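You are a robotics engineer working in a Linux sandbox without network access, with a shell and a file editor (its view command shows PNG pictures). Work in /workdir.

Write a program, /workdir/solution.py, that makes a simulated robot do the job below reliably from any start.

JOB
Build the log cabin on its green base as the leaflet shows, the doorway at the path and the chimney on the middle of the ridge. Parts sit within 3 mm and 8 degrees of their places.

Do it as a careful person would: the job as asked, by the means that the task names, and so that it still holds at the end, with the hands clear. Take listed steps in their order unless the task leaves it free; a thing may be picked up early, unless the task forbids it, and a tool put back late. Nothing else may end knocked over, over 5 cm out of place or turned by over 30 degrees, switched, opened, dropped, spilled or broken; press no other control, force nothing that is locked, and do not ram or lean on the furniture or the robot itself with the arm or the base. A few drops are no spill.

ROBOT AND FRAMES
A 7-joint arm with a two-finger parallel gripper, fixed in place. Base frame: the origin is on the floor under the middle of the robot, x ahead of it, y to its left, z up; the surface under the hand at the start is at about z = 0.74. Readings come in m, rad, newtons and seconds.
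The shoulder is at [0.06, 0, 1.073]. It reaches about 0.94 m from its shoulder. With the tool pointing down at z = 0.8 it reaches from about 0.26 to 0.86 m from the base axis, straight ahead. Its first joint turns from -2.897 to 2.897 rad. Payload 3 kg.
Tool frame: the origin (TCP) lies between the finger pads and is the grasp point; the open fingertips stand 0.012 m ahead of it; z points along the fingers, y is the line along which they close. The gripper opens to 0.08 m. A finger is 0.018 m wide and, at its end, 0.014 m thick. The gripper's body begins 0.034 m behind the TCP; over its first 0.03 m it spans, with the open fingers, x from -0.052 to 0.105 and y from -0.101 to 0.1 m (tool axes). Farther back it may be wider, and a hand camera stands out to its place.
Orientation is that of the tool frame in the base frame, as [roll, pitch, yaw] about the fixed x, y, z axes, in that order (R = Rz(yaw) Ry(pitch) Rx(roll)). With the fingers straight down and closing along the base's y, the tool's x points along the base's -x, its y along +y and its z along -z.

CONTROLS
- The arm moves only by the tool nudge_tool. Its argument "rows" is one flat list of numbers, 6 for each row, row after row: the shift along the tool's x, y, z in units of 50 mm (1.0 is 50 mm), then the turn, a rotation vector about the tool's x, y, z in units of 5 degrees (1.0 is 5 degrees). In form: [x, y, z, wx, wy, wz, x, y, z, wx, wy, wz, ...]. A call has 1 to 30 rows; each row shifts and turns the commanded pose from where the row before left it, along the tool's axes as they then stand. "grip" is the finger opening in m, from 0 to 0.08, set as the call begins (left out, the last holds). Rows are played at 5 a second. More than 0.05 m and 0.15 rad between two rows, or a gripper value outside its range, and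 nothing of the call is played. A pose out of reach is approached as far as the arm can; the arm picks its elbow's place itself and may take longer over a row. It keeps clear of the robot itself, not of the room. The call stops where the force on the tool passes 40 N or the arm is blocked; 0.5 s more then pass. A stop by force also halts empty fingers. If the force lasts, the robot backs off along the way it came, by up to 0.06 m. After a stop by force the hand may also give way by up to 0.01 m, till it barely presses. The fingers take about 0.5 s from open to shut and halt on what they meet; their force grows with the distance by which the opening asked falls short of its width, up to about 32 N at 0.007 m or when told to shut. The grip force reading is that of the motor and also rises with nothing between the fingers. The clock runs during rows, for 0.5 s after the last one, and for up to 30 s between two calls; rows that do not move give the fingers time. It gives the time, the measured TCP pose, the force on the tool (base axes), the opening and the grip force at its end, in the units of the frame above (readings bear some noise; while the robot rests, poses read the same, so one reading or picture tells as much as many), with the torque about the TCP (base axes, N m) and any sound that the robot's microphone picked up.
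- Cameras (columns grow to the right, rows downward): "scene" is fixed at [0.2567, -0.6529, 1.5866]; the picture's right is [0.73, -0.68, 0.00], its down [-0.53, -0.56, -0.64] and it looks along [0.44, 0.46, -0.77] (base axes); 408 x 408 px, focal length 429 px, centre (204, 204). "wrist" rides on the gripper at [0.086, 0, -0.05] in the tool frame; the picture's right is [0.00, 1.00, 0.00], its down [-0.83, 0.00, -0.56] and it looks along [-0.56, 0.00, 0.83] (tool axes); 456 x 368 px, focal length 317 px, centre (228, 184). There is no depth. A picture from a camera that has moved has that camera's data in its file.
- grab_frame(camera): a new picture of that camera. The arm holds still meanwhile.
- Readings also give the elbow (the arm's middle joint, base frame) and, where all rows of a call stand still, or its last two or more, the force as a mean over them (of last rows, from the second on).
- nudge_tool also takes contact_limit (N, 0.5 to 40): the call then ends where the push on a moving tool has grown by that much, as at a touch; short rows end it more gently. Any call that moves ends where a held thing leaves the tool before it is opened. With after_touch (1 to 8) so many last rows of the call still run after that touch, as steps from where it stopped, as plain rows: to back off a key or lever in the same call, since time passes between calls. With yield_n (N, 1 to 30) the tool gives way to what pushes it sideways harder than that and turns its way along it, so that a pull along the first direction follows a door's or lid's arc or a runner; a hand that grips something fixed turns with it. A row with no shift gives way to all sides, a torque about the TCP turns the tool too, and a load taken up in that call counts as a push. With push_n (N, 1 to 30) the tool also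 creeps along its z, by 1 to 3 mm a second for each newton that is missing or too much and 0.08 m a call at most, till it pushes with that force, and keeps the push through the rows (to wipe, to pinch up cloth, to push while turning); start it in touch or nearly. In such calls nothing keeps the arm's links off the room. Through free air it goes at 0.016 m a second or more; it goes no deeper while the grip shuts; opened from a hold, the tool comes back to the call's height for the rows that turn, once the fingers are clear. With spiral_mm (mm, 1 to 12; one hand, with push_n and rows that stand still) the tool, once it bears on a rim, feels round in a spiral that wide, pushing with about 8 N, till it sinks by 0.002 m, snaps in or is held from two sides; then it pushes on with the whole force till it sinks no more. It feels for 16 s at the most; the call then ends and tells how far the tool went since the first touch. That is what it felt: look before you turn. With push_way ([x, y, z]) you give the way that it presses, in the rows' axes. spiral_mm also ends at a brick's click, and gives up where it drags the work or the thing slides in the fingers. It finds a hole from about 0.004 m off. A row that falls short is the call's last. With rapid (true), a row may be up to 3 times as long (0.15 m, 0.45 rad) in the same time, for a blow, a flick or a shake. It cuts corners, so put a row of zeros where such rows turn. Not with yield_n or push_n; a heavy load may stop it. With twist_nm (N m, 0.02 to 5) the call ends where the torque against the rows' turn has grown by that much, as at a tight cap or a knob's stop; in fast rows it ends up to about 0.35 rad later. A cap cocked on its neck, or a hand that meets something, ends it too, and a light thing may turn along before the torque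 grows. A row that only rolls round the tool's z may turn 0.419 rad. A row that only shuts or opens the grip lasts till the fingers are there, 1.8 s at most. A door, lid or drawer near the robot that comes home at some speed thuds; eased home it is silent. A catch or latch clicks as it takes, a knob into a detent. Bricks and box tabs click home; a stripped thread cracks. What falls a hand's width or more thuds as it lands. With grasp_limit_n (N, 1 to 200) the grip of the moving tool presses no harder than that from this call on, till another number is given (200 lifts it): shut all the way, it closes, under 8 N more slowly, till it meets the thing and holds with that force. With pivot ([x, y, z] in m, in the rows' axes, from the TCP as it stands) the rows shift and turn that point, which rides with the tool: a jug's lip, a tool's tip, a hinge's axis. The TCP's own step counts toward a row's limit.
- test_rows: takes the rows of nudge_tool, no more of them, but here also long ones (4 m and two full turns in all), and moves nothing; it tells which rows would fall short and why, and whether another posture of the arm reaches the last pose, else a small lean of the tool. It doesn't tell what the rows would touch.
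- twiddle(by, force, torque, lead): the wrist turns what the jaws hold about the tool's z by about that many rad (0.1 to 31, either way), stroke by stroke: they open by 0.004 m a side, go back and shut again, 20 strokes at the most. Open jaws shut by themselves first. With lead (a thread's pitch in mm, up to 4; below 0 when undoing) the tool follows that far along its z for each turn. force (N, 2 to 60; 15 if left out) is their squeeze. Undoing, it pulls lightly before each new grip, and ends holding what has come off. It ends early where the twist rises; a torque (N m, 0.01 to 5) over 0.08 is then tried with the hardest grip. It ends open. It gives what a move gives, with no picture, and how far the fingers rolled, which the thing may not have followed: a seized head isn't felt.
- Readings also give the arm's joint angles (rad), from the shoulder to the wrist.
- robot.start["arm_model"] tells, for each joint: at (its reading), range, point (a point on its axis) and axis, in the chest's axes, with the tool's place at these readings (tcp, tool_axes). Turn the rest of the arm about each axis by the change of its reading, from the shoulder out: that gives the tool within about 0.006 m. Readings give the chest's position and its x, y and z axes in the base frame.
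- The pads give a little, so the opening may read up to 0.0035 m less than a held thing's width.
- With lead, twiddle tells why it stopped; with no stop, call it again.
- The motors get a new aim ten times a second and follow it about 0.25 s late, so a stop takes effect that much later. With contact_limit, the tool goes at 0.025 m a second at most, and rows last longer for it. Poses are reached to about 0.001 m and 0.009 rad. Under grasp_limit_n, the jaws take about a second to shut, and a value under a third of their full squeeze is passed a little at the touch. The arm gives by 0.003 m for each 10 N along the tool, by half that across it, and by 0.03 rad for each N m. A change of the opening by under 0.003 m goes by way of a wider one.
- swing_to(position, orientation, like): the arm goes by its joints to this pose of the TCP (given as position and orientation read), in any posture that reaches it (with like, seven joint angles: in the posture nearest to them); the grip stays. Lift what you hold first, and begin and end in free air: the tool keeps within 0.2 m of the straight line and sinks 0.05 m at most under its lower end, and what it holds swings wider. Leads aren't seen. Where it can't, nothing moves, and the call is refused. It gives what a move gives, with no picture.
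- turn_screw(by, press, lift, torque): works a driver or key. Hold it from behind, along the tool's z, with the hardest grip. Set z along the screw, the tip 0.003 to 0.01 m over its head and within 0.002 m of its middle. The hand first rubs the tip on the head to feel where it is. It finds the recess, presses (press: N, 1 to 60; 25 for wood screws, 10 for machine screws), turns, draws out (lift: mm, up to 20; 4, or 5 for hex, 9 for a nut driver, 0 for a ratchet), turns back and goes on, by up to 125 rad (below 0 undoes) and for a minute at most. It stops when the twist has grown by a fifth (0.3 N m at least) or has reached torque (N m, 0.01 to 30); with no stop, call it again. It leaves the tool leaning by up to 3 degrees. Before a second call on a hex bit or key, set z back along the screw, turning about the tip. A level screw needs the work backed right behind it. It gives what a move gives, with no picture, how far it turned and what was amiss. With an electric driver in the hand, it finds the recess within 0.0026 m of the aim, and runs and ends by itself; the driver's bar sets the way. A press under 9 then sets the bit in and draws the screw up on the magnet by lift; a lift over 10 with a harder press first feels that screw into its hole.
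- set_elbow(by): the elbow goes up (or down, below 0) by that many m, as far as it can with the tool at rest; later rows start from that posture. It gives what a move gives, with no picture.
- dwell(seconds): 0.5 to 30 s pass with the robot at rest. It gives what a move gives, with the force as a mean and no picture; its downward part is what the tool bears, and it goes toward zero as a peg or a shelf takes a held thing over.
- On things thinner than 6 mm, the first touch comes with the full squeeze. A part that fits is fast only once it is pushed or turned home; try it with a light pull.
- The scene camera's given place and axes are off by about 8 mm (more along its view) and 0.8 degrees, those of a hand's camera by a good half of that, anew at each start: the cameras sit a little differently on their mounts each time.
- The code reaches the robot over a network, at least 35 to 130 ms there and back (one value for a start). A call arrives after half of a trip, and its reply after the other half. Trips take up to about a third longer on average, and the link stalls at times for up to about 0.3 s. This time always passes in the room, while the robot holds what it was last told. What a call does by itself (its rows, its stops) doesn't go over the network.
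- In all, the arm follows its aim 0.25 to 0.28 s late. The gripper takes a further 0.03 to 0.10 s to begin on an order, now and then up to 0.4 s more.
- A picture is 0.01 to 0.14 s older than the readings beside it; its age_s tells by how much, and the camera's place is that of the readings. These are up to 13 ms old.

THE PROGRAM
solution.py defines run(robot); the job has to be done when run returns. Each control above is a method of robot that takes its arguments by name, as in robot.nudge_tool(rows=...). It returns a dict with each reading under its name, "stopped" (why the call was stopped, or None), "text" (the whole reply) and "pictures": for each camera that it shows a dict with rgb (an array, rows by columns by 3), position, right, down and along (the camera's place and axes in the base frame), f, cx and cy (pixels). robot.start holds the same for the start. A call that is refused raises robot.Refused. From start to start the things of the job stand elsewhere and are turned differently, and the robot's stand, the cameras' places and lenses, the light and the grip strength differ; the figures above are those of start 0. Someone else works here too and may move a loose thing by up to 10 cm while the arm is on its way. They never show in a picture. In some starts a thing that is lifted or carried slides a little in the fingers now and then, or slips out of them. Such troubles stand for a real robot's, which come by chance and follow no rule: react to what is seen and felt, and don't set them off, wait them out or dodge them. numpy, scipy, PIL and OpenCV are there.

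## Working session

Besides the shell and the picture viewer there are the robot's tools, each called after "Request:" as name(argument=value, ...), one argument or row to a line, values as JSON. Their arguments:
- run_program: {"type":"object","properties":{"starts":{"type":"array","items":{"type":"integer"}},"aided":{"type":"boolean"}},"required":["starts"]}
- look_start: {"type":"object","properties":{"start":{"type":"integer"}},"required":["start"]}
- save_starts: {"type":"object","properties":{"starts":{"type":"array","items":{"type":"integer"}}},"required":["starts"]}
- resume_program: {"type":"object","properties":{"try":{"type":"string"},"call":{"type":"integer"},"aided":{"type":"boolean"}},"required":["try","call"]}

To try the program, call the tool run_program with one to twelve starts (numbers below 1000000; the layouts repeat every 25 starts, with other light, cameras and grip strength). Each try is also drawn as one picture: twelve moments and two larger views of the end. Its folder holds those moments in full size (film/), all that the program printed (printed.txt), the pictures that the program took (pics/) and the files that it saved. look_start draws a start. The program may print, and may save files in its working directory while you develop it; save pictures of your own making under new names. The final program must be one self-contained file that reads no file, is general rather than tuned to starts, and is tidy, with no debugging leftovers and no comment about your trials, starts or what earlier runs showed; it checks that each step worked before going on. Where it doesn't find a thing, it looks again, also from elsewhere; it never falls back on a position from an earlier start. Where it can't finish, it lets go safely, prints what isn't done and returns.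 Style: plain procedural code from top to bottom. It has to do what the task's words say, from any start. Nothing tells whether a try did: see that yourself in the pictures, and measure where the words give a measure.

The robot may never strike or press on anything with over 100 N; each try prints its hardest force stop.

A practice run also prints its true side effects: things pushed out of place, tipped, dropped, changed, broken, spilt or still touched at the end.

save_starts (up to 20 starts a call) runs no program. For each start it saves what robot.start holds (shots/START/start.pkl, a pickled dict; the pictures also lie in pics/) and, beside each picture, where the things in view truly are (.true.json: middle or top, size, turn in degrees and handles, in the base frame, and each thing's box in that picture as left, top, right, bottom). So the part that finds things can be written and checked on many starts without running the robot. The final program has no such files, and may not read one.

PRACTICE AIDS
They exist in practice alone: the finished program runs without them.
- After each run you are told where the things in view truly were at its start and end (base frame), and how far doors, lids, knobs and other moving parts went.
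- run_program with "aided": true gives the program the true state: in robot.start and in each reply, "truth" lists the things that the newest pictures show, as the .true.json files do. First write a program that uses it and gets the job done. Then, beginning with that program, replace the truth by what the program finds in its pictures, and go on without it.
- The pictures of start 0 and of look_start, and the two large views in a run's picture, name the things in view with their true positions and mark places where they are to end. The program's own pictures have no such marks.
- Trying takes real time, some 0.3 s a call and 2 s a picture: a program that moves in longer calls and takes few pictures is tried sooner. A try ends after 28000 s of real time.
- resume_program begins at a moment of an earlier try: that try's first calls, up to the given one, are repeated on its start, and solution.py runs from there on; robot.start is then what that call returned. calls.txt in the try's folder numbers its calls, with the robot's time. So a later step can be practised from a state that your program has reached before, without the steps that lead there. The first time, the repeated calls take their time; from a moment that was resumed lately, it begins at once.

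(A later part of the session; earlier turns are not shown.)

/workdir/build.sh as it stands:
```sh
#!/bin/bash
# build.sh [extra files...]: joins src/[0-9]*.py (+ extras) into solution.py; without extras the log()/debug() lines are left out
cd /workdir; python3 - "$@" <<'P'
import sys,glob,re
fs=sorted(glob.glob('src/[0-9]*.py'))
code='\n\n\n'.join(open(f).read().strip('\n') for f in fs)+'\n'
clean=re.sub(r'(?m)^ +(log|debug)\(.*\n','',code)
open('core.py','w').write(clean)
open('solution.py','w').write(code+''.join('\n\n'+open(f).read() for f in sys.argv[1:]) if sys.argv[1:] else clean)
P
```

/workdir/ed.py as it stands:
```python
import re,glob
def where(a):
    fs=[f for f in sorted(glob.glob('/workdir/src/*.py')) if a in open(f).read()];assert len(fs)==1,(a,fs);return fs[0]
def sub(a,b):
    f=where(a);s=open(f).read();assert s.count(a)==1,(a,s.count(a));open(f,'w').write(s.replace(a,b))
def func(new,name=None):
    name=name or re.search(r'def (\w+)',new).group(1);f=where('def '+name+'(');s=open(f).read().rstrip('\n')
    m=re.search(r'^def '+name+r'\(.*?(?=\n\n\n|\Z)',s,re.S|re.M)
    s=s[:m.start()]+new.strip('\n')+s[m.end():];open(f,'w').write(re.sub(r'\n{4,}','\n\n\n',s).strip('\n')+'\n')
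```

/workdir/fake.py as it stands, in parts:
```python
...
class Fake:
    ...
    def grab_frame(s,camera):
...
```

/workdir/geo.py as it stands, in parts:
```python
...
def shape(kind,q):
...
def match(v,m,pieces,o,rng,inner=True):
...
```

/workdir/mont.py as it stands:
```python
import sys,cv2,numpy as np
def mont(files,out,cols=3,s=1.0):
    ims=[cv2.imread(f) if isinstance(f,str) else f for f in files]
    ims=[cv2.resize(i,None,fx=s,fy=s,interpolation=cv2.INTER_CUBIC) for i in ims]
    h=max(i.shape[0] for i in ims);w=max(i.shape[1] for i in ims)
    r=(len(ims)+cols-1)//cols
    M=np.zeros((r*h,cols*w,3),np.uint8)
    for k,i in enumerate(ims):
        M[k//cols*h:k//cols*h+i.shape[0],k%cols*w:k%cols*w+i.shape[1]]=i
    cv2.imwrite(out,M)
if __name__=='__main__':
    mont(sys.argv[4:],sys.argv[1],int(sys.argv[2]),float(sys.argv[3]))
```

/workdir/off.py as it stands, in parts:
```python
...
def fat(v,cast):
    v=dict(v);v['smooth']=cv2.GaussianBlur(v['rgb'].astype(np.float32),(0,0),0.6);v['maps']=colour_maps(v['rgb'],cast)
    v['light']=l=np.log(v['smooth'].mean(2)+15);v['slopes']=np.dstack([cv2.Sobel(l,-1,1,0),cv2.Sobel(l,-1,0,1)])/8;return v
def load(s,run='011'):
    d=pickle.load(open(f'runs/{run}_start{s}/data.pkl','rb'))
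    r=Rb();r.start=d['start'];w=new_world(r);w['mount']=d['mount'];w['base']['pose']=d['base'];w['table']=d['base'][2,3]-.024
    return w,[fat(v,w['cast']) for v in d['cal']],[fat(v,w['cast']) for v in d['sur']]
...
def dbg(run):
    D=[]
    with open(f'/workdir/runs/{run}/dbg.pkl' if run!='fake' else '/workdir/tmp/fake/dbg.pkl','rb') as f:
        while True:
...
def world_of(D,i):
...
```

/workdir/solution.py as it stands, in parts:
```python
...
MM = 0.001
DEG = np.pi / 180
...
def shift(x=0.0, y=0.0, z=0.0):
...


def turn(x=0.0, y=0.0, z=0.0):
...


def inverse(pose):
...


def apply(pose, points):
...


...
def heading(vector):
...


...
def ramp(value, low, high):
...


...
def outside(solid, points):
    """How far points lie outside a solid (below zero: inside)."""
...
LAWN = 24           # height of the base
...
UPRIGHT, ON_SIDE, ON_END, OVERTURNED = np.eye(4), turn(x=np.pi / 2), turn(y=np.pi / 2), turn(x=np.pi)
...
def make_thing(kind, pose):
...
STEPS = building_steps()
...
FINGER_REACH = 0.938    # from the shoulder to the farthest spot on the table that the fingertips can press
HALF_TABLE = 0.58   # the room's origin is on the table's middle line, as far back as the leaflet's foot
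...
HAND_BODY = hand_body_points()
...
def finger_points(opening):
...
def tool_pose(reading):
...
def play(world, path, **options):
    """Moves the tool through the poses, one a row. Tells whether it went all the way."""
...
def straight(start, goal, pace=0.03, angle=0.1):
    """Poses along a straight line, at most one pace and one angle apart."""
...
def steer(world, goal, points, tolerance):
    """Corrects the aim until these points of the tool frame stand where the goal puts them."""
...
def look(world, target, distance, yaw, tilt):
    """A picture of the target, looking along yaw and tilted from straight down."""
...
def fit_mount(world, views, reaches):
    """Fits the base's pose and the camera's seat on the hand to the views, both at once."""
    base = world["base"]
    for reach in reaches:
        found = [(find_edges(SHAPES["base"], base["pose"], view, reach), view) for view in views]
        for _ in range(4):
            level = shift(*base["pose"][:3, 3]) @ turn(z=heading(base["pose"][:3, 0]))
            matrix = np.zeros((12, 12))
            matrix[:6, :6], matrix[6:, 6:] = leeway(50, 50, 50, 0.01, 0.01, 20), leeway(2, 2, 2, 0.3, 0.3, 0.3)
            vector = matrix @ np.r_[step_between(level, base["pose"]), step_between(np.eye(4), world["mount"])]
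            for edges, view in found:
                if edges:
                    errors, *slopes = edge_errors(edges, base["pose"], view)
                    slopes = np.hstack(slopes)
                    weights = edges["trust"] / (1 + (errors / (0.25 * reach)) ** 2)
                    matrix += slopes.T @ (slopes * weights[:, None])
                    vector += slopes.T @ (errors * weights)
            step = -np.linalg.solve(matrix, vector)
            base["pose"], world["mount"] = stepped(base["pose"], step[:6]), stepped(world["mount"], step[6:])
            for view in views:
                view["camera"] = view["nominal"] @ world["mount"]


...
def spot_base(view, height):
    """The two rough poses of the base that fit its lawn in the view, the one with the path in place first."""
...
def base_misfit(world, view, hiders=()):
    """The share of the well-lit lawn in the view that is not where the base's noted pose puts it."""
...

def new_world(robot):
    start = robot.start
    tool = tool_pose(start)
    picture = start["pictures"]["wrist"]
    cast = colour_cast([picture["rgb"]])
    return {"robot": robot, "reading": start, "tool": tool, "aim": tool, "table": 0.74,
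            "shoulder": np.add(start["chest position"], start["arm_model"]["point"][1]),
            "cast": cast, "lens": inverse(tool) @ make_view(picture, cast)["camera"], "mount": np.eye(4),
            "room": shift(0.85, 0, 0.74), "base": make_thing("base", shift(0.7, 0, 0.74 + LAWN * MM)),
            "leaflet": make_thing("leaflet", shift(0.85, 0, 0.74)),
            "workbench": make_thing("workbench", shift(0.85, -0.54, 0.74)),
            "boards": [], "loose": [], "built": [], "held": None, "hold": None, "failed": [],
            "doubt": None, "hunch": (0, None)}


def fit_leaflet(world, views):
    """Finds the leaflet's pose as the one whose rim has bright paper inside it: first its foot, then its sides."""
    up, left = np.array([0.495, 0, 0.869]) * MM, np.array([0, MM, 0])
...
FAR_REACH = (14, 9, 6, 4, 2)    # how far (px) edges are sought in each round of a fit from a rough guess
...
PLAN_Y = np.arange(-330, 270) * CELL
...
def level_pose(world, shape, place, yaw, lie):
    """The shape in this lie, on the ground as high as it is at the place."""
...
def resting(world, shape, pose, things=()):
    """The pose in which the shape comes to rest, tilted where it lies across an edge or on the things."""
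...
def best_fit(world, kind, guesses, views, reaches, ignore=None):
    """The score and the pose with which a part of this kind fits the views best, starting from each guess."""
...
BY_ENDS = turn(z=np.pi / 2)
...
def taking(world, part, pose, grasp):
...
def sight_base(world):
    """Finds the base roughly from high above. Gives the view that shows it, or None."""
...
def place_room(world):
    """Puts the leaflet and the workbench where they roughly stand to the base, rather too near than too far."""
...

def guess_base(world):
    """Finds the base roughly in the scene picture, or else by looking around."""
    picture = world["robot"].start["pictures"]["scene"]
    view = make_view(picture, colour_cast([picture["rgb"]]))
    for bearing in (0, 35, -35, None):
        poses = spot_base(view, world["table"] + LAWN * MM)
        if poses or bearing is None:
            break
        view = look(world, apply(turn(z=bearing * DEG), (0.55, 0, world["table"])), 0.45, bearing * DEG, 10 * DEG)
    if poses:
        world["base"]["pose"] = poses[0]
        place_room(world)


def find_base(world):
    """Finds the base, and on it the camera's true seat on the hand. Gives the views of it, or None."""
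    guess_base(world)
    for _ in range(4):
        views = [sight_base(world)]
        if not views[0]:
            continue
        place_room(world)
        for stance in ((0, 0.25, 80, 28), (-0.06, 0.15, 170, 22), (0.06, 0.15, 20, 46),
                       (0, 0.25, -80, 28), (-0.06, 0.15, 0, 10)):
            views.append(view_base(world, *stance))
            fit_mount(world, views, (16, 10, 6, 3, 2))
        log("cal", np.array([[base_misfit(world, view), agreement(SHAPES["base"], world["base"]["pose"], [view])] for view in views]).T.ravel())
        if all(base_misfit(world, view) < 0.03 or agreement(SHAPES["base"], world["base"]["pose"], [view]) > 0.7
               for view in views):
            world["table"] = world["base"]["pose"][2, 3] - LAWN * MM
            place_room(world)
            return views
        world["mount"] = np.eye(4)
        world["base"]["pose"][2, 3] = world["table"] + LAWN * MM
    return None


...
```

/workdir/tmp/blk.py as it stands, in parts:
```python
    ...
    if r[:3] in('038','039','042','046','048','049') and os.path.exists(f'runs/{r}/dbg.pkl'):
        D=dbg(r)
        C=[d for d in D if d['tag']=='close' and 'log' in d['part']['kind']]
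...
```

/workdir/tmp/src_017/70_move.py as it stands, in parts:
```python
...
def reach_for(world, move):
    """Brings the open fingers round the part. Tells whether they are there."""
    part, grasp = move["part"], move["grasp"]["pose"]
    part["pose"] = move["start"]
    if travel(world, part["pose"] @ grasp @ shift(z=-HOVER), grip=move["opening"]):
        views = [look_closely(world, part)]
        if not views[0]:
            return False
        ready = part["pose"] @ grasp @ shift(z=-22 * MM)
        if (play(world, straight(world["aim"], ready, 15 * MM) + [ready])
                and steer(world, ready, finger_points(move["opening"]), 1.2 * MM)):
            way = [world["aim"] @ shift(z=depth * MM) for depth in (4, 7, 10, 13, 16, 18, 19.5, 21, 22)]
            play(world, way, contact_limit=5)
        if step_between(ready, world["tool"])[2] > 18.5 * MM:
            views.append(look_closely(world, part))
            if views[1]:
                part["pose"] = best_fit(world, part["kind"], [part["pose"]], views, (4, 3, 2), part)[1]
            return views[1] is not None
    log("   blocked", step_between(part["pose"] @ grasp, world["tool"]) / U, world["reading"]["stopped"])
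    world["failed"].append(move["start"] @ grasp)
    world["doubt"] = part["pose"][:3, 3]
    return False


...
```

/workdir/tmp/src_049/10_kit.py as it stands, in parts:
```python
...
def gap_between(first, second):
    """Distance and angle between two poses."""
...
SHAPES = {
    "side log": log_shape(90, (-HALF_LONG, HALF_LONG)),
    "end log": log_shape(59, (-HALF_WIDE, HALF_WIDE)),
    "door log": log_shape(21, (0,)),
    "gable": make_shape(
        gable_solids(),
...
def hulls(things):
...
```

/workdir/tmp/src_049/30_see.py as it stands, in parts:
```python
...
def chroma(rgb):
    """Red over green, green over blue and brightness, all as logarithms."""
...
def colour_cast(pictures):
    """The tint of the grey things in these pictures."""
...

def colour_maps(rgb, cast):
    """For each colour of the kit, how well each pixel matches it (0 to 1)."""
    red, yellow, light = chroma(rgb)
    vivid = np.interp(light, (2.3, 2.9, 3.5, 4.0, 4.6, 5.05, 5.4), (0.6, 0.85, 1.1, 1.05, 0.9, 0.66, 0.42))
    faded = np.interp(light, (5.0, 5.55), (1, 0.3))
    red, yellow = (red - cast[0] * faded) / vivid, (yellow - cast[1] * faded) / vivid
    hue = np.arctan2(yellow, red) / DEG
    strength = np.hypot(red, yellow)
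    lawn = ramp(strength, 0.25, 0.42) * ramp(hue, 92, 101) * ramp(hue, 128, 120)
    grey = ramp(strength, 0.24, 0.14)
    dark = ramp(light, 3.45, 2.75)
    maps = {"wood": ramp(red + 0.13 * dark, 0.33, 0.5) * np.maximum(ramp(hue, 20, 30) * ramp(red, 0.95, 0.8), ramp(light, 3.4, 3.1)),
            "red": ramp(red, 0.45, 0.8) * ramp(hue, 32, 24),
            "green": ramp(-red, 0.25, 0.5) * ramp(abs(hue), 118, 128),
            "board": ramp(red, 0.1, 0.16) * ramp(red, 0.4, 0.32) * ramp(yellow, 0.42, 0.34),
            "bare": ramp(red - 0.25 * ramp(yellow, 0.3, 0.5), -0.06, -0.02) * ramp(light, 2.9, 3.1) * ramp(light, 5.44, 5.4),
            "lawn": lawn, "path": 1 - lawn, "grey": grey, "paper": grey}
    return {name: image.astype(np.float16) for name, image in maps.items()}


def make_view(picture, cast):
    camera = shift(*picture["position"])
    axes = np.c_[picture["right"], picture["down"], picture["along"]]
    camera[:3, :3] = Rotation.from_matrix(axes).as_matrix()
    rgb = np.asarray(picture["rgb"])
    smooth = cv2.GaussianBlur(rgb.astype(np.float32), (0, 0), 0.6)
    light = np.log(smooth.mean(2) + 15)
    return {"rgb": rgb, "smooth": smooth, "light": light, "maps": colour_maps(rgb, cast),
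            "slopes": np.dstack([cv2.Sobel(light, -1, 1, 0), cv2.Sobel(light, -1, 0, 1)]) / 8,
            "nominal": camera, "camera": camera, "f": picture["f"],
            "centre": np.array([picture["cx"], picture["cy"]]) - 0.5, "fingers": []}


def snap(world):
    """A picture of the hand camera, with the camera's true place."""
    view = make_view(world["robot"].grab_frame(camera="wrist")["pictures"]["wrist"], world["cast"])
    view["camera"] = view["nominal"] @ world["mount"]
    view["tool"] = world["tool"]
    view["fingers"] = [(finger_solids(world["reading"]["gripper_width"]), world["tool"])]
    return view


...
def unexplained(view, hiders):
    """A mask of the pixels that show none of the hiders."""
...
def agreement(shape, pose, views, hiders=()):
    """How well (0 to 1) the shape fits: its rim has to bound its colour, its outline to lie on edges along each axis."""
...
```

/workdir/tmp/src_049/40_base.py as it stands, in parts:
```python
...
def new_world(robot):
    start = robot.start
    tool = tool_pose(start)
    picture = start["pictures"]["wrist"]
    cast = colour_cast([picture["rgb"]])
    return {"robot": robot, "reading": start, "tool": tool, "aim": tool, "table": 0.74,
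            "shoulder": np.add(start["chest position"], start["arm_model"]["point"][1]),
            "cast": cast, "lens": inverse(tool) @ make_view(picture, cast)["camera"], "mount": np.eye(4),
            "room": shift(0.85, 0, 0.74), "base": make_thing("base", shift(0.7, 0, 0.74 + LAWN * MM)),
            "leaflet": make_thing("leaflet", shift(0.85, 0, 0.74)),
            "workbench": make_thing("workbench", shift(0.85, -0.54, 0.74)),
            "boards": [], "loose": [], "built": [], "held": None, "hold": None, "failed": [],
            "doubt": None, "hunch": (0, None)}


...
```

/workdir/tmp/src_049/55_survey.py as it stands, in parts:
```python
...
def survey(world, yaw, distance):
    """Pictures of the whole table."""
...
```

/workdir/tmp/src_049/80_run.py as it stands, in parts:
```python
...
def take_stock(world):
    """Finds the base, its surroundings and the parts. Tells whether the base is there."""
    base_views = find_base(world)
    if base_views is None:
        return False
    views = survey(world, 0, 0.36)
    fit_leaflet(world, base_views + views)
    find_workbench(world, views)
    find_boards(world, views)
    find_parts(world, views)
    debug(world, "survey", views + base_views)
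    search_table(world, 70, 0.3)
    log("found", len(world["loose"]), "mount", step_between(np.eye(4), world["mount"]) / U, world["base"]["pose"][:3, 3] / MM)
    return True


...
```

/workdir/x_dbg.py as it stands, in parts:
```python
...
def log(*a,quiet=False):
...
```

```bash
cd /workdir && sed -i "s/^        D=dbg(r)/        D=dbg(r)\n        if len(D)<40 or not any(d['tag']=='survey' for d in D): continue/" tmp/blk.py && python3 tmp/blk.py
```

```text
2 048_start185 surv 4 close 4 check 4 mean 37  p10 0.65 med 0.78
4 049_start191 surv 5 close 5 check 5 mean 55  p10 0.76 med 0.82
4 046_start153 surv 6 close 5 check 7 mean 51  p10 0.69 med 0.84
4 038_start98 surv 8 close 7 check 7 mean 48  p10 0.70 med 0.84
4 046_start164 surv 8 close 7 check 7 mean 56  p10 0.81 med 0.88
5 042_start130 surv 7 close 7 check 7 mean 46  p10 0.77 med 0.86
5 038_start92 surv 5 close 6 check 5 mean 46  p10 0.76 med 0.83
5 042_start146 surv 7 close 7 check 7 mean 44  p10 0.77 med 0.86
5 049_start187 surv 7 close 6 check 6 mean 41  p10 0.80 med 0.84
5 049_start188 surv 7 close 7 check 6 mean 44  p10 0.75 med 0.85
5 048_start183 surv 7 close 7 check 7 mean 43  p10 0.71 med 0.82
5 046_start163 surv 7 close 6 check 7 mean 54  p10 0.73 med 0.83
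6 046_start162 surv 9 close 8 check 8 mean 47  p10 0.82 med 0.86
6 039_start108 surv 8 close 8 check 7 mean 42  p10 0.84 med 0.88
6 046_start158 surv 8 close 7 check 7 mean 47  p10 0.83 med 0.86
6 048_start186 surv 9 close 8 check 7 mean 50  p10 0.78 med 0.85
6 039_start112 surv 8 close 7 check 7 mean 45  p10 0.77 med 0.86
6 038_start77 surv 9 close 9 check 9 mean 58  p10 0.70 med 0.83
7 042_start140 surv 8 close 7 check 8 mean 47  p10 0.76 med 0.83
7 049_start198 surv 8 close 7 check 8 mean 45  p10 0.76 med 0.85
7 038_start79 surv 10 close 9 check 9 mean 48  p10 0.78 med 0.86
8 046_start150 surv 9 close 9 check 9 mean 50  p10 0.79 med 0.86
8 039_start100 surv 10 close 8 check 9 mean 50  p10 0.76 med 0.85
8 039_start109 surv 10 close 9 check 9 mean 49  p10 0.78 med 0.86
8 046_start150 surv 9 close 9 check 9 mean 50  p10 0.79 med 0.86
8 038_start97 surv 9 close 9 check 9 mean 59  p10 0.79 med 0.87
8 049_start196 surv 10 close 8 check 9 mean 64  p10 0.76 med 0.85
8 039_start100 surv 10 close 8 check 9 mean 50  p10 0.76 med 0.85
8 049_start189 surv 10 close 8 check 8 mean 48  p10 0.71 med 0.82
8 049_start190 surv 12 close 12 check 12 mean 51  p10 0.35 med 0.71
8 039_start109 surv 10 close 9 check 9 mean 49  p10 0.78 med 0.86
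8 038_start95 surv 12 close 9 check 11 mean 68  p10 0.78 med 0.83
```

```bash
cd /workdir && cat > tmp/blk2.py <<'E'
import sys;sys.path.insert(0,'/workdir')
from off import *
import os
for r in ['049_start190','038_start95','048_start185','049_start189','048_start183','046_start153','049_start196','046_start162','038_start77','038_start98']:
    D=dbg(r)
    C=[d for d in D if d['tag']=='close' and 'log' in d['part']['kind'] and d['ref'] is not None and gap_between(d['ref'],d['part']['pose'])[0]<.003 and d['score']>0.05]
    R=[];G=[]
    for d in C:
        v=d['view'];m=1-unexplained(v,[(SHAPES[d['part']['kind']]['solids'],d['part']['pose'])]);m=cv2.erode(m,np.ones((13,13)))&unexplained(v,v['fingers'])
        red,yel,l=chroma(v['rgb']);R.append(np.c_[red[m>0]-d['cast'][0],yel[m>0]-d['cast'][1],l[m>0]])
    R=np.vstack(R)
    sv=next(d['view'] for d in D if d['tag']=='survey')
    print(r,D[0]['cast'].round(3),colour_cast([v['rgb'] for v in sv]).round(3),' '.join('%.1f:%.2f/%.2f'%(a,*np.median(R[abs(R[:,2]-a)<.1,:2],axis=0)) for a in (2.6,2.9,3.2,3.5,3.8,4.1,4.4) if (abs(R[:,2]-a)<.1).sum()>100))
E
python3 tmp/blk2.py
```

```text
049_start190 [0.01 0.11] [0.   0.12] 2.6:0.24/0.00 2.9:0.24/0.02 3.2:0.39/0.12 3.5:0.60/0.28 3.8:0.65/0.44 4.1:0.63/0.55 4.4:0.55/0.62
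038_start95 [-0.01  0.03] [-0.01  0.03] 2.6:0.31/0.09 2.9:0.39/0.18 3.2:0.54/0.27 3.5:0.64/0.39 3.8:0.66/0.51 4.1:0.61/0.59 4.4:0.53/0.59
048_start185 [0.03 0.12] [0.03 0.12] 2.6:0.45/0.14 2.9:0.62/0.32 3.2:0.70/0.46 3.5:0.68/0.59 3.8:0.61/0.65 4.1:0.54/0.66 4.4:0.49/0.58
049_start189 [0.01 0.08] [0.01 0.08] 2.6:0.28/0.06 2.9:0.35/0.12 3.2:0.56/0.27 3.5:0.67/0.41 3.8:0.66/0.53 4.1:0.59/0.60 4.4:0.52/0.59
048_start183 [0.03 0.08] [0.03 0.08] 2.6:0.28/0.08 2.9:0.42/0.18 3.2:0.61/0.31 3.5:0.68/0.44 3.8:0.66/0.54 4.1:0.58/0.60 4.4:0.52/0.60
046_start153 [0.03 0.1 ] [0.04 0.12] 2.6:0.40/0.11 2.9:0.56/0.26 3.2:0.67/0.39 3.5:0.71/0.53 3.8:0.66/0.66 4.1:0.57/0.68 4.4:0.50/0.63
049_start196 [-0.01  0.02] [-0.01  0.03] 2.6:0.28/0.11 2.9:0.44/0.22 3.2:0.57/0.32 3.5:0.66/0.43 3.8:0.67/0.56 4.1:0.61/0.61 4.4:0.53/0.62
046_start162 [-0.01  0.06] [-0.01  0.07] 2.6:0.29/0.09 2.9:0.36/0.14 3.2:0.55/0.27 3.5:0.66/0.40 3.8:0.66/0.52 4.1:0.59/0.58 4.4:0.52/0.59
038_start77 [0.04 0.06] [0.04 0.07] 2.6:0.21/0.05 2.9:0.36/0.16 3.2:0.51/0.28 3.5:0.65/0.41 3.8:0.67/0.53 4.1:0.61/0.62 4.4:0.54/0.64
038_start98 [0.06 0.11] [0.06 0.12] 2.6:0.31/0.07 2.9:0.41/0.18 3.2:0.58/0.31 3.5:0.68/0.45 3.8:0.67/0.56 4.1:0.59/0.62 4.4:0.52/0.61
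```

```bash
cd /workdir && cat > tmp/blk3.py <<'E'
import sys;sys.path.insert(0,'/workdir')
from off import *
import os
lo=lambda v:np.percentile(cv2.GaussianBlur(v['rgb'].astype(np.float32),(0,0),0.6).mean(2),0.3)
for r in sys.argv[1:]:
    D=dbg(r)
    sv=next(d['view'] for d in D if d['tag']=='survey')
    C=[(i,d) for i,d in enumerate(D) if d['tag'] in('close',) and d['ref'] is not None and gap_between(d['ref'],d['part']['pose'])[0]<.003 and d['score']>0.05]
    K=[(i,d) for i,d in enumerate(D) if d['tag'] in('check','hold') and d['score']>0.05]
    out=[]
    for b in (-4,-2,0,2,4,6):
        o=''
        for X in (C,K):
            S=[]
            for i,d in X:
                w=world_of(D,i);v=dict(d['view']);v['rgb']=np.maximum(v['rgb'].astype(np.float32)-b,0);v=fat(v,d['cast'])
                p=d['part']['pose'];around=[t for t in w['loose']+w['built']+[w['base']] if gap_between(t['pose'],p)[0]>.006] if d['tag']!='hold' else []
                S.append(agreement(SHAPES[d['part']['kind']],p,[v],hulls(around)))
            o+='%2.0f/%2.0f '%(100*np.percentile(S,10),100*np.mean(S))
        out.append('%d: %s'%(b,o))
    print(r[9:],'base',np.round([lo(v) for v in sv[10:]]),'| '.join(out),flush=True)
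E
(python3 tmp/blk3.py 049_start190 038_start95 048_start185 049_start189 048_start183 > tmp/o1 &  python3 tmp/blk3.py 046_start153 049_start196 046_start162 038_start77 038_start98 > tmp/o2; wait); cat tmp/o1 tmp/o2
```

```text
190 base [14. 14. 14. 15. 12. 17.] -4:  1/41 31/59 | -2:  9/50 46/63 | 0: 37/65 54/68 | 2: 60/75 60/71 | 4: 69/79 61/72 | 6: 70/81 59/71 
95 base [13. 18. 13. 13. 11. 14.] -4: 55/76 58/70 | -2: 70/82 59/72 | 0: 77/85 60/72 | 2: 77/84 60/72 | 4: 76/83 60/72 | 6: 71/80 59/72 
185 base [7. 6. 6. 5. 5. 5.] -4: 65/78 59/72 | -2: 68/81 56/72 | 0: 67/80 57/72 | 2: 60/77 57/72 | 4: 52/71 57/71 | 6: 41/68 57/70 
189 base [16. 14. 11. 11. 12. 10.] -4: 49/68 50/67 | -2: 69/77 57/69 | 0: 73/82 58/70 | 2: 74/83 56/70 | 4: 73/81 56/70 | 6: 67/78 55/70 
183 base [ 9. 10.  9.  8.  9. 11.] -4: 59/73 45/67 | -2: 68/80 53/70 | 0: 77/82 58/71 | 2: 75/83 59/72 | 4: 70/80 61/72 | 6: 57/74 61/71 
153 base [12.  9.  7.  7.  7. 10.] -4: 68/81 59/72 | -2: 70/83 60/72 | 0: 72/83 58/72 | 2: 67/80 58/71 | 4: 64/75 58/71 | 6: 54/71 58/71 
196 base [11. 12. 10. 11. 11. 10.] -4: 63/78 57/70 | -2: 74/84 61/71 | 0: 77/86 58/71 | 2: 76/85 58/71 | 4: 74/84 59/71 | 6: 66/81 60/70 
162 base [11.  7. 10.  9.  9. 11.] -4: 52/70 59/71 | -2: 68/80 62/74 | 0: 80/85 63/75 | 2: 82/86 63/75 | 4: 77/85 64/74 | 6: 67/81 63/74 
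77 base [15. 10. 11.  9. 11.  8.] -4: 48/72 59/71 | -2: 60/79 62/73 | 0: 67/82 62/74 | 2: 74/83 61/74 | 4: 73/82 61/73 | 6: 69/78 61/73 
98 base [12. 11. 10. 10.  9.  8.] -4: 49/71 59/71 | -2: 67/79 61/73 | 0: 69/82 61/73 | 2: 70/81 61/73 | 4: 68/77 60/72 | 6: 59/71 60/72 
```

```bash
cd /workdir && python3 - <<'E'
from ed import *
sub('''def colour_maps(rgb, cast):''','''def black_level(views):
    """By how many grey levels the deepest shadows in the views are too light for the colour maps."""
    darkest = np.median([np.percentile(view["smooth"].mean(2), 0.3) for view in views])
    return round(np.clip(0.8 * (darkest - 9), -3, 7))


def colour_maps(rgb, cast):''')
sub('''def make_view(picture, cast):''','''def make_view(picture, cast, black=0):''')
sub('''    rgb = np.asarray(picture["rgb"])
''','''    rgb = np.clip(np.asarray(picture["rgb"], int) - black, 0, 255).astype(np.uint8)
''')
sub('''    view = make_view(world["robot"].grab_frame(camera="wrist")["pictures"]["wrist"], world["cast"])
''','''    picture = world["robot"].grab_frame(camera="wrist")["pictures"]["wrist"]
    view = make_view(picture, world["cast"], world["black"])
''')
sub('''"cast": cast, "lens"''','''"cast": cast, "black": 0, "lens"''')
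sub('''    views = survey(world, 0, 0.36)
''','''    world["black"] = black_level(base_views)
    views = survey(world, 0, 0.36)
''')
sub('''log("found", len(world["loose"]), "mount"''','''log("found", len(world["loose"]), "black", world["black"], "mount"''')
E
./build.sh x_dbg.py; cat > tmp/blk4.py <<'E'
import sys;sys.path.insert(0,'/workdir')
from off import *
import os,pickle
B={}
for r in sorted(os.listdir('runs')):
    if r[:3]>='030' and os.path.exists(f'runs/{r}/dbg.pkl'):
        d=pickle.load(open(f'runs/{r}/dbg.pkl','rb'))
        if d['tag']=='survey' and len(d['view'])>12:
            vs=[dict(smooth=cv2.GaussianBlur(v['rgb'].astype(np.float32),(0,0),0.6)) for v in d['view']]
            B.setdefault(black_level(vs[10:]),[]).append('%s(%d)'%(r[:3]+'_'+r[9:],black_level(vs[:10])))
for k in sorted(B): print(k,len(B[k]),' '.join(B[k]))
E
python3 tmp/blk4.py
```

```text
-3 1 048_185(-2)
-2 2 039_113(-2) 042_113(-2)
-1 21 030_48(-1) 033_52(0) 033_54(0) 033_58(0) 037_51(0) 037_58(0) 038_89(0) 038_91(0) 038_92(0) 039_108(0) 039_110(0) 042_130(0) 042_141(0) 042_146(0) 046_153(0) 046_158(1) 046_160(0) 048_180(2) 048_181(1) 049_187(0) 049_188(0)
0 34 030_27(1) 030_36(0) 030_41(1) 030_44(1) 030_46(1) 030_49(1) 030_63(1) 033_51(0) 033_57(2) 037_52(1) 037_54(1) 037_57(1) 038_99(1) 039_101(2) 039_106(1) 039_107(2) 039_112(1) 042_131(0) 042_136(2) 042_144(1) 042_145(1) 046_154(1) 046_157(1) 046_162(2) 046_163(1) 046_167(2) 048_175(2) 048_176(1) 048_179(1) 048_182(2) 048_183(1) 049_191(1) 049_192(1) 049_198(1)
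1 22 030_30(3) 033_66(2) 038_77(3) 038_79(3) 038_80(2) 038_86(2) 038_93(1) 038_98(2) 039_103(1) 039_116(2) 042_127(3) 042_143(1) 046_150(2) 046_151(2) 046_159(2) 048_177(1) 048_178(1) 048_184(3) 049_193(2) 049_194(3) 049_195(1) 049_197(1)
2 12 030_47(3) 033_50(3) 033_60(3) 037_50(3) 037_60(3) 039_100(3) 039_109(2) 042_140(2) 046_164(3) 048_186(3) 049_189(3) 049_196(3)
3 4 033_61(4) 038_95(6) 038_97(4) 042_111(5)
4 1 049_190(4)
6 2 033_53(7) 037_53(7)
```

```bash
cd /workdir && (python3 tmp/blk3.py 037_start53 033_start61 038_start97 > tmp/o1 2>&1 &  python3 tmp/blk3.py 042_start111 042_start113 048_start180 048_start181 > tmp/o2 2>&1; wait); cat tmp/o1 tmp/o2 | cut -c1-200
```

```text
53 base [19. 19. 15. 16. 17. 16.] -4:  9/50 52/65 | -2: 17/53 53/67 | 0: 33/60 54/69 | 2: 51/70 58/71 | 4: 61/77 59/72 | 6: 68/80 59/73 
61 base [14. 11. 15. 12. 14. 13.] -4: 52/70 42/65 | -2: 66/79 55/67 | 0: 69/81 57/68 | 2: 70/80 61/69 | 4: 66/77 61/69 | 6: 63/73 60/69 
97 base [13. 13. 12. 13. 13. 12.] -4: 55/71 63/72 | -2: 73/81 65/74 | 0: 78/85 63/75 | 2: 79/85 62/74 | 4: 73/82 61/74 | 6: 64/76 61/74 
111 base [18. 13. 12. 11. 15. 11.] -4: 70/81 60/71 | -2: 76/85 63/71 | 0: 77/84 61/71 | 2: 74/83 61/71 | 4: 67/80 60/71 | 6: 62/76 60/71 
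113 base [6. 7. 6. 8. 6. 5.] -4: 57/78 56/71 | -2: 61/80 57/72 | 0: 63/81 58/73 | 2: 65/79 59/74 | 4: 60/75 60/74 | 6: 51/71 59/74 
180 base [12. 10.  7.  7.  8.  8.] -4: 59/81 54/73 | -2: 75/84 60/74 | 0: 79/84 62/74 | 2: 71/81 59/74 | 4: 62/76 59/73 | 6: 56/71 58/72 
181 base [9. 9. 8. 6. 8. 7.] -4: 70/82 52/70 | -2: 74/83 56/71 | 0: 74/82 56/71 | 2: 69/80 55/71 | 4: 65/77 56/71 | 6: 57/73 56/70 
```

```bash
cd /workdir && python3 - <<'E'
from ed import *
sub("round(np.clip(0.8 * (darkest - 9), -3, 7))","int(np.clip(darkest - 10, 0, 8))")
E
./build.sh x_dbg.py; cat > tmp/gab.py <<'E'
import glob,re,numpy as np
np.set_printoptions(precision=1,suppress=True,linewidth=200)
def nums(s): return [float(x) for x in re.findall(r'-?\d+\.?\d*(?:e-?\d+)?',s)]
rows=[]
for f in sorted(glob.glob('runs/*/log.txt')):
    if f[5:8] not in ('038','039','042','046','048','049'): continue
    L=open(f).read().split('\n');step=None;C={}
    for l in L:
        if re.match(r'\d+ [a-z ]+ t ',l): step=int(l.split()[0]);cur=[]
        elif ' check [' in l:
            cur.append(nums(l)[1:7])
            if not l.startswith('~'):
                if step not in C or C[step][0] is cur: C[step]=(cur,np.array(cur[-3:]))
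        elif l.startswith('END') and 'chim' in l and all(k in C for k in range(13,19)):
            E=np.array([nums(p)[-4:-1] for p in l.split('|')])
            c={k:v[1] for k,v in C.items()}
            rows.append([abs(c[15][1,0]),abs(c[15][2,0]),abs(c[16][0,0]),abs(c[16][1,0]),abs(c[17][0,0]),*np.linalg.norm(E[2:],axis=1),E[2,0],E[3,0]])
R=np.array(rows);print(len(R));print('g14@15 g15@15 g14@16 g15@16 g15@17 | END g g r r c | gx gx')
print(R.mean(0).round(2));print(R.std(0).round(2));print(np.sort(abs(R),0)[-8:])
E
python3 tmp/gab.py
```

```text
66
g14@15 g15@15 g14@16 g15@16 g15@17 | END g g r r c | gx gx
[ 0.4  0.4  0.7  0.8  0.7  0.9  0.8  0.8  0.9  0.8 -0.1  0.1]
[0.3 0.3 0.5 0.6 0.5 0.3 0.4 0.4 0.4 0.4 0.7 0.7]
[[0.7 0.8 1.3 1.7 1.2 1.4 1.4 1.3 1.4 1.3 1.2 1.1]
 [0.8 0.9 1.4 1.7 1.3 1.4 1.4 1.4 1.4 1.3 1.2 1.2]
 [0.8 0.9 1.7 1.8 1.3 1.4 1.4 1.5 1.4 1.4 1.3 1.2]
 [0.9 0.9 1.7 1.8 1.4 1.5 1.4 1.5 1.5 1.4 1.3 1.3]
 [0.9 0.9 1.7 1.9 1.4 1.5 1.4 1.5 1.5 1.4 1.3 1.4]
 [1.  1.  1.8 2.  1.5 1.5 1.5 1.6 1.6 1.4 1.4 1.5]
 [1.  1.  2.1 2.  2.1 1.5 1.6 1.6 1.8 1.5 1.4 1.5]
 [1.4 1.1 2.2 2.6 2.8 1.6 2.2 1.8 1.8 1.6 1.5 2.1]]
```

```bash
cd /workdir && ./build.sh && wc solution.py && cat > lint.py <<'E'
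import ast,re,builtins
s=open('/workdir/solution.py').read();t=ast.parse(s)
loads={n.id for n in ast.walk(t) if isinstance(n,ast.Name) and isinstance(n.ctx,ast.Load)}
top=set()
for n in t.body:
    if isinstance(n,ast.FunctionDef): top.add(n.name)
    elif isinstance(n,(ast.Import,ast.ImportFrom)): top|={a.asname or a.name for a in n.names}
    elif isinstance(n,ast.Assign): top|={x.id for tg in n.targets for x in ast.walk(tg) if isinstance(x,ast.Name)}
print('unused top',top-loads)
for f in t.body:
    if isinstance(f,ast.FunctionDef):
        L={n.id for n in ast.walk(f) if isinstance(n,ast.Name) and isinstance(n.ctx,ast.Load)}
        S={n.id for n in ast.walk(f) if isinstance(n,ast.Name) and isinstance(n.ctx,ast.Store)}|{a.arg for a in ast.walk(f) if isinstance(a,ast.arg)}|{g.name for g in ast.walk(f) if isinstance(g,ast.FunctionDef) and g is not f}
        if S-L-{'_'}: print('unused',f.name,S-L-{'_'})
        if L-S-top-set(dir(builtins)): print('UNDEFINED',f.name,L-S-top-set(dir(builtins)))
        if S&top: print('shadow',f.name,S&top)
for i,l in enumerate(s.split('\n'),1):
    if len(l)>120: print(i,len(l),l.strip())
E
python3 lint.py
```

```text
 1919 12398 95905 solution.py
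unused top {'run'}
shadow prism {'along'}
shadow polar {'lean'}
shadow viewpoint {'lean'}
shadow outline {'along'}
shadow scan {'along'}
shadow grasps {'centre'}
UNDEFINED run {'refusal'}
174 125 points = points[outside(other, points) > (0.1 * MM if other["colour"] == solid["colour"] else -0.1 * MM)]
297 128 KNUCKLE = np.array([(56 * np.cos(a), y, 56 * np.sin(a)) for a in np.arange(2, 7) * np.pi / 6 for y in range(-45, 136, 20)]) * MM
349 123 return (stretch > 0.235) & (stretch < 0.708) & (abs(twist - 45 * DEG) < 149 * DEG) & (outward > -0.58) & (bend > -0.45)
358 123 for thing in [world["workbench"], world["leaflet"], world["base"]] + world["boards"] + world["loose"] + world["built"]:
409 122 """Poses on an arc round the robot. The wrist turns the way its joint allows, and only while the hand leans little."""
554 133 maps = {"wood": ramp(red + 0.13 * dark, 0.33, 0.5) * np.maximum(ramp(hue, 20, 30) * ramp(red, 0.95, 0.8), ramp(light, 3.4, 3.1)),
558 125 "bare": ramp(red - 0.25 * ramp(yellow, 0.3, 0.5), -0.06, -0.02) * ramp(light, 2.9, 3.1) * ramp(light, 5.44, 5.4),
785 121 """How well (0 to 1) the shape fits: its rim has to bound its colour, its outline to lie on edges along each axis."""
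931 123 return sum(step == kind for step, _ in STEPS) - sum(thing["kind"] == kind for thing in world["loose"] + world["built"])
1038 124 pose = best_fit(world, kind, [rough] + [level_pose(world, shape, place, yaw, lie) for lie in lies], views, FAR_REACH)[1]
1095 126 in_reach = (np.linalg.norm(plan["points"] - world["shoulder"], axis=2) < FINGER_REACH) & (abs(PLAN_Y) < HALF_TABLE - 0.02)
1118 122 """Brings the loose parts up to date. Missing ones are sought on the table, where they were last, and on the cabin."""
1277 121 and all(abs(apply(pose, HAND_BODY) - apply(failed, HAND_BODY)).max() > 8 * MM for failed in world["failed"]))
1294 126 """Those of the grasps with which the arm reaches the part at this pose, with the hand above the table. Cheapest first."""
1317 123 best = {"part": part, "grasp": grasp, "start": start, "opening": opening, "goal": goal, "final": False}
1344 129 return [level_pose(world, part["shape"], spot, heading(spot) + yaw, lie) for spot in free_spots(world, part) for yaw in yaws]
1403 123 """After each motion, the share of the part that is in the way of something. It rides up on a board that it lies on."""
1440 123 return next((grasp["cost"] for grasp in choices if all(taking(world, part, pose, grasp)[2] for pose in poses)), np.inf)
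1459 124 """A stroke in which the fingertips draw the part the first stretch of the way to where it is easy to grasp. Or None."""
1509 126 guesses = [resting(world, shape, pose), resting(world, shape, pose @ (BY_ENDS if part["kind"] == "chimney" else ON_SIDE))]
1519 122 """Refits the part to a new picture. Tells whether it lies as expected, more leniently if it did not the last time."""
1544 127 if play(world, straight(world["aim"], ready, 15 * MM) + [ready]) and steer(world, ready, finger_points(opening), 1.2 * MM):
1545 124 play(world, [world["aim"] @ shift(z=depth * MM) for depth in (4, 7, 10, 13, 16, 18, 19.5, 21, 22)], contact_limit=5)
1642 125 if play(world, straight(world["aim"], ready, 3 * MM) + [ready], contact_limit=5) and steer(world, ready, load, 0.6 * MM):
1680 131 if score < 0.3 and not misses or base_misfit(world, view, [(part["shape"]["hull"], world["tool"] @ world["hold"])]) > 0.12:
1714 126 """Puts the held part down beside the cabin, making up for the way it sits in the fingers where there is room for that."""
1742 121 """Carries the held part to its goal; if it will not go in there, to a free spot. Tells whether it is at its goal."""
1842 130 part["score"], pose = best_fit(world, part["kind"], [goal, part["pose"], shift(z=4.5 * MM) @ goal], views, (8, 5, 3, 2), part)
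```

```bash
cd /workdir && python3 - <<'E'
from ed import *
sub('''                    points = points[outside(other, points) > (0.1 * MM if other["colour"] == solid["colour"] else -0.1 * MM)]
''','''                    margin = 0.1 * MM if other["colour"] == solid["colour"] else -0.1 * MM
                    points = points[outside(other, points) > margin]
''')
sub('''KNUCKLE = np.array([(56 * np.cos(a), y, 56 * np.sin(a)) for a in''','''KNUCKLE = np.array([(56 * np.cos(a), y, 56 * np.sin(a))
                    for a in''')
sub('''    return (stretch > 0.235) & (stretch < 0.708) & (abs(twist - 45 * DEG) < 149 * DEG) & (outward > -0.58) & (bend > -0.45)''',
'''    return ((stretch > 0.235) & (stretch < 0.708) & (abs(twist - 45 * DEG) < 149 * DEG)
            & (outward > -0.58) & (bend > -0.45))''')
sub('''    for thing in [world["workbench"], world["leaflet"], world["base"]] + world["boards"] + world["loose"] + world["built"]:
''','''    fixtures = [world["workbench"], world["leaflet"], world["base"]] + world["boards"]
    for thing in fixtures + world["loose"] + world["built"]:
''')
sub('''Poses on an arc round the robot. The wrist turns the way its joint allows, and only while the hand leans little.''',
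'''Poses on an arc round the robot. The wrist turns the way its joint allows, while the hand leans little.''')
sub('''    maps = {"wood": ramp(red + 0.13 * dark, 0.33, 0.5) * np.maximum(ramp(hue, 20, 30) * ramp(red, 0.95, 0.8), ramp(light, 3.4, 3.1)),
''','''    brownish = np.maximum(ramp(hue, 20, 30) * ramp(red, 0.95, 0.8), ramp(light, 3.4, 3.1))
    well_lit = ramp(light, 2.9, 3.1) * ramp(light, 5.44, 5.4)
    maps = {"wood": ramp(red + 0.13 * dark, 0.33, 0.5) * brownish,
''')
sub(''', -0.06, -0.02) * ramp(light, 2.9, 3.1) * ramp(light, 5.44, 5.4),''',''', -0.06, -0.02) * well_lit,''')
sub('''How well (0 to 1) the shape fits: its rim has to bound its colour, its outline to lie on edges along each axis.''',
'''How well (0 to 1) the shape fits: its rim has to bound its colour, its outline to lie on edges all round.''')
sub('''    return sum(step == kind for step, _ in STEPS) - sum(thing["kind"] == kind for thing in world["loose"] + world["built"])''',
'''    known = sum(thing["kind"] == kind for thing in world["loose"] + world["built"])
    return sum(step == kind for step, _ in STEPS) - known''')
sub('''    pose = best_fit(world, kind, [rough] + [level_pose(world, shape, place, yaw, lie) for lie in lies], views, FAR_REACH)[1]
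''','''    guesses = [rough] + [level_pose(world, shape, place, yaw, lie) for lie in lies]
    pose = best_fit(world, kind, guesses, views, FAR_REACH)[1]
''')
sub('''    in_reach = (np.linalg.norm(plan["points"] - world["shoulder"], axis=2) < FINGER_REACH) & (abs(PLAN_Y) < HALF_TABLE - 0.02)
''','''    in_reach = np.linalg.norm(plan["points"] - world["shoulder"], axis=2) < FINGER_REACH
    in_reach &= abs(PLAN_Y) < HALF_TABLE - 0.02
''')
sub('''Brings the loose parts up to date. Missing ones are sought on the table, where they were last, and on the cabin.''',
'''Brings the loose parts up to date. Missing ones are sought on the table, at their last place and on the cabin.''')
sub('''            and all(abs(apply(pose, HAND_BODY) - apply(failed, HAND_BODY)).max() > 8 * MM for failed in world["failed"]))''',
'''            and all(abs(apply(pose, HAND_BODY) - apply(failed, HAND_BODY)).max() > 8 * MM
                    for failed in world["failed"]))''')
sub('''Those of the grasps with which the arm reaches the part at this pose, with the hand above the table. Cheapest first.''',
'''The grasps with which the arm reaches the part at this pose, with the hand above the table. Cheapest first.''')
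sub('''"opening": opening, "goal": goal, "final": False}''','''"opening": opening,
                            "goal": goal, "final": False}''')
sub('''    return [level_pose(world, part["shape"], spot, heading(spot) + yaw, lie) for spot in''','''    return [level_pose(world, part["shape"], spot, heading(spot) + yaw, lie)
            for spot in''')
sub('''After each motion, the share of the part that is in the way of something. It rides up on a board that it lies on.''',
'''After each motion, the share of the part that meets something. It rides up on a board that it lies on.''')
sub('''    return next((grasp["cost"] for grasp in choices if all(taking(world, part, pose, grasp)[2] for pose in poses)), np.inf)''',
'''    for grasp in choices:
        if all(taking(world, part, pose, grasp)[2] for pose in poses):
            return grasp["cost"]
    return np.inf''')
sub('''A stroke in which the fingertips draw the part the first stretch of the way to where it is easy to grasp. Or None.''',
'''A stroke that draws the part the first stretch of the way to where it is easy to grasp. Or None.''')
sub('''    guesses = [resting(world, shape, pose), resting(world, shape, pose @ (BY_ENDS if part["kind"] == "chimney" else ON_SIDE))]
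''','''    turned = pose @ (BY_ENDS if part["kind"] == "chimney" else ON_SIDE)
    guesses = [resting(world, shape, pose), resting(world, shape, turned)]
''')
sub('''Refits the part to a new picture. Tells whether it lies as expected, more leniently if it did not the last time.''',
'''Refits the part to a new picture. Tells whether it lies as expected; right after a shift, more leniently.''')
sub('''    if play(world, straight(world["aim"], ready, 15 * MM) + [ready]) and steer(world, ready, finger_points(opening), 1.2 * MM):
        play(world, [world["aim"] @ shift(z=depth * MM) for depth in (4, 7, 10, 13, 16, 18, 19.5, 21, 22)], contact_limit=5)
''','''    if (play(world, straight(world["aim"], ready, 15 * MM) + [ready])
            and steer(world, ready, finger_points(opening), 1.2 * MM)):
        path = [world["aim"] @ shift(z=depth * MM) for depth in (4, 7, 10, 13, 16, 18, 19.5, 21, 22)]
        play(world, path, contact_limit=5)
''')
sub('''    if play(world, straight(world["aim"], ready, 3 * MM) + [ready], contact_limit=5) and steer(world, ready, load, 0.6 * MM):
''','''    if (play(world, straight(world["aim"], ready, 3 * MM) + [ready], contact_limit=5)
            and steer(world, ready, load, 0.6 * MM)):
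''')
sub('''        if score < 0.3 and not misses or base_misfit(world, view, [(part["shape"]["hull"], world["tool"] @ world["hold"])]) > 0.12:
''','''        load = part["shape"]["hull"], world["tool"] @ world["hold"]
        if (score < 0.3 and not misses) or base_misfit(world, view, [load]) > 0.12:
''')
sub('''Puts the held part down beside the cabin, making up for the way it sits in the fingers where there is room for that.''',
'''Puts the held part down beside the cabin. Where there is room, it makes up for how it sits in the fingers.''')
sub('''Carries the held part to its goal; if it will not go in there, to a free spot. Tells whether it is at its goal.''',
'''Carries the held part to its goal or, failing that, to a free spot. Tells whether it is at its goal.''')
sub('''    part["score"], pose = best_fit(world, part["kind"], [goal, part["pose"], shift(z=4.5 * MM) @ goal], views, (8, 5, 3, 2), part)
''','''    guesses = [goal, part["pose"], shift(z=4.5 * MM) @ goal]
    part["score"], pose = best_fit(world, part["kind"], guesses, views, (8, 5, 3, 2), part)
''')
import re,glob
for f in glob.glob('src/[6-8]*.py'):
    s=open(f).read()
    s=re.sub(r'\balong\(','lengthwise(',s);s=re.sub(r'\blean\(','hand_lean(',s);s=re.sub(r'\bcentre\(','ease_home(',s)
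    open(f,'w').write(s)
func('''
def new_world(robot):
    """All that is known about the robot and the room. What has not been seen yet is put out of the arm's reach."""
    start = robot.start
    tool = tool_pose(start)
    picture = start["pictures"]["wrist"]
    cast = colour_cast([picture["rgb"]])
    world = {"robot": robot, "reading": start, "tool": tool, "aim": tool, "table": 0.74,
             "shoulder": np.add(start["chest position"], start["arm_model"]["point"][1]),
             "cast": cast, "black": 0, "lens": inverse(tool) @ make_view(picture, cast)["camera"], "mount": np.eye(4),
             "boards": [], "loose": [], "built": [], "held": None, "hold": None,
             "failed": [], "doubt": None, "hunch": (0, None)}
    world["room"] = shift(2, 0, world["table"])
    for kind in ("base", "leaflet", "workbench"):
        world[kind] = make_thing(kind, world["room"].copy())
    return world
''')
func('''
def guess_base(world):
    """Finds the base roughly in the scene picture, or else by looking around. Tells whether it did."""
    picture = world["robot"].grab_frame(camera="scene")["pictures"]["scene"]
    height = world["table"] + LAWN * MM
    poses = spot_base(make_view(picture, colour_cast([picture["rgb"]])), height)
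    for bearing in np.array([0, 40, 20, -25]) * DEG:
        if not poses:
            target = apply(turn(z=bearing), (0.66, 0, height))
            poses = spot_base(look(world, target, 0.5, bearing, 16 * DEG), height)
    if poses:
        world["base"]["pose"] = poses[0]
        place_room(world)
    return bool(poses)
''')
sub('''    guess_base(world)
    for _ in range(4):
        views = [sight_base(world)]
''','''    for _ in range(4):
        views = [guess_base(world) and sight_base(world)]
''')
sub('''        world["base"]["pose"][2, 3] = world["table"] + LAWN * MM
''','')
E
./build.sh; python3 lint.py; grep -n "lengthwise" solution.py | cut -c1-150; grep -n "def find_base" -A24 solution.py; grep -n "scene" fake.py
```

```text
unused top {'run'}
UNDEFINED run {'refusal'}
1244 123 "side log": grasps("side log", UPRIGHT, 14, lengthwise(-20, -35, -50, 0, 20, 50, 80), (6, 9, 12, 14.5), SQUARE + ASKEW)
1246 121 "end log": grasps("end log", UPRIGHT, 14, lengthwise(0, -10, 10, -20, 20, -50, 50), (6, 9, 12, 14.5), SQUARE + ASKEW)
1251 126 "gable": grasps("gable", UPRIGHT, 14, lengthwise(0) + lengthwise(-20, 20, z=-6) + lengthwise(-40, 40, z=-10), (7, 12, 17),
1210:def lengthwise(*offsets, z=0):
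1244:    "side log": grasps("side log", UPRIGHT, 14, lengthwise(-20, -35, -50, 0, 20, 50, 80), (6, 9, 12, 14.5), SQUARE + ASKEW)
1245:    + grasps("side log", ON_SIDE, 19, lengthwise(-20, -50, 0, 20, 50), (8, 11, 14.5), SQUARE + ASKEW),
1246:    "end log": grasps("end log", UPRIGHT, 14, lengthwise(0, -10, 10, -20, 20, -50, 50), (6, 9, 12, 14.5), SQUARE + ASKEW)
1247:    + grasps("end log", ON_SIDE, 19, lengthwise(0, -10, 10, -20, 20), (8, 11, 14.5), SQUARE + ASKEW),
1248:    "door log": grasps("door log", BY_ENDS, 42, lengthwise(0), (6, 8, 11, 14.5), SQUARE + STEEP)
1249:    + grasps("door log", UPRIGHT, 14, lengthwise(0, -14, 14), (6, 9, 12), SQUARE + ASKEW + STEEP, cost=2)
1250:    + grasps("door log", ON_SIDE, 19, lengthwise(-14, 14), (8, 11), SQUARE + ASKEW, cost=4),
1251:    "gable": grasps("gable", UPRIGHT, 14, lengthwise(0) + lengthwise(-20, 20, z=-6) + lengthwise(-40, 40, z=-10), (7, 12, 17),
1253:    + grasps("gable", ON_SIDE, APEX, lengthwise(0), (12, 10, 15), SQUARE + ASKEW),
1254:    "roof panel": grasps("roof panel", UPRIGHT, 13, lengthwise(-28, -45, 0, 25, 50, -70, 70, z=5), (7, 9.5, 12, 14),
1256:    + grasps("roof panel", OVERTURNED @ BY_ENDS, 11, lengthwise(55.5, z=-8.5), (11.2,), [(10, 0), (-10, 0)])
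1257:    + grasps("roof panel", OVERTURNED @ BY_ENDS, 11, lengthwise(55.5, z=-15.2), (11,), [(80, 0), (-80, 0)]),
1258:    "chimney": grasps("chimney", BY_ENDS, 27, lengthwise(0, z=14), (3, 7), SQUARE + ASKEW + STEEP)
1259:    + grasps("chimney", UPRIGHT, 30, lengthwise(0, z=14), (3, 7), SQUARE + ASKEW + STEEP)
1260:    + grasps("chimney", BY_ENDS, 24, lengthwise(0, z=-10), (5, 8), STEEP, cost=1)
1261:    + grasps("chimney", UPRIGHT, 28, lengthwise(0, z=-14), (5, 8), STEEP, cost=1),
1478:    spots = apply(part["pose"], lengthwise(*sorted(both_ways(0, 0.5 * end, end), key=abs)))
1824:def find_base(world):
1825-    """Finds the base, and on it the camera's true seat on the hand. Gives the views of it, or None."""
1826-    for _ in range(4):
1827-        views = [guess_base(world) and sight_base(world)]
1828-        if not views[0]:
1829-            continue
1830-        place_room(world)
1831-        for stance in ((0, 0.25, 80, 28), (-0.06, 0.15, 170, 22), (0.06, 0.15, 20, 46),
1832-                       (0, 0.25, -80, 28), (-0.06, 0.15, 0, 10)):
1833-            views.append(view_base(world, *stance))
1834-            fit_mount(world, views, (16, 10, 6, 3, 2))
1835-        if all(base_misfit(world, view) < 0.03 or agreement(SHAPES["base"], world["base"]["pose"], [view]) > 0.7
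1836-               for view in views):
1837-            world["table"] = world["base"]["pose"][2, 3] - LAWN * MM
1838-            place_room(world)
1839-            return views
1840-        world["mount"] = np.eye(4)
1841-    return None
1842-
1843-
1844-def follow_base(world):
1845-    """Finds the base anew, in case it has been moved."""
1846-    view = sight_base(world)
1847-    if view:
1848-        fit_base(world, [view, view_base(world, 0, 0.27, -80, 28), view_base(world, 0, 0.27, 80, 28)], (10, 6, 3, 2))
18:        if camera=='scene': return {'pictures':{'scene':s.start['pictures']['scene']}}
```

```bash
cd /workdir && sed -i 's/lengthwise(/spaced(/g' src/60_plan.py && python3 - <<'E'
from ed import *
sub("np.array([0, 40, 20, -25])","np.array([0, 20, 40, -20, -40])")
E
./build.sh; python3 lint.py; cat > tmp/x_blind.py <<'E'
_spot=spot_base
def spot_base(view,height):
    r=[] if view['rgb'].shape[0]==408 else _spot(view,height)
    log('spot',view['rgb'].shape,[p[:3,3].round(3) for p in r[:1]]);return r
def build(world): pass
E
./build.sh x_dbg.py tmp/x_blind.py
```

```text
unused top {'run'}
UNDEFINED run {'refusal'}
```

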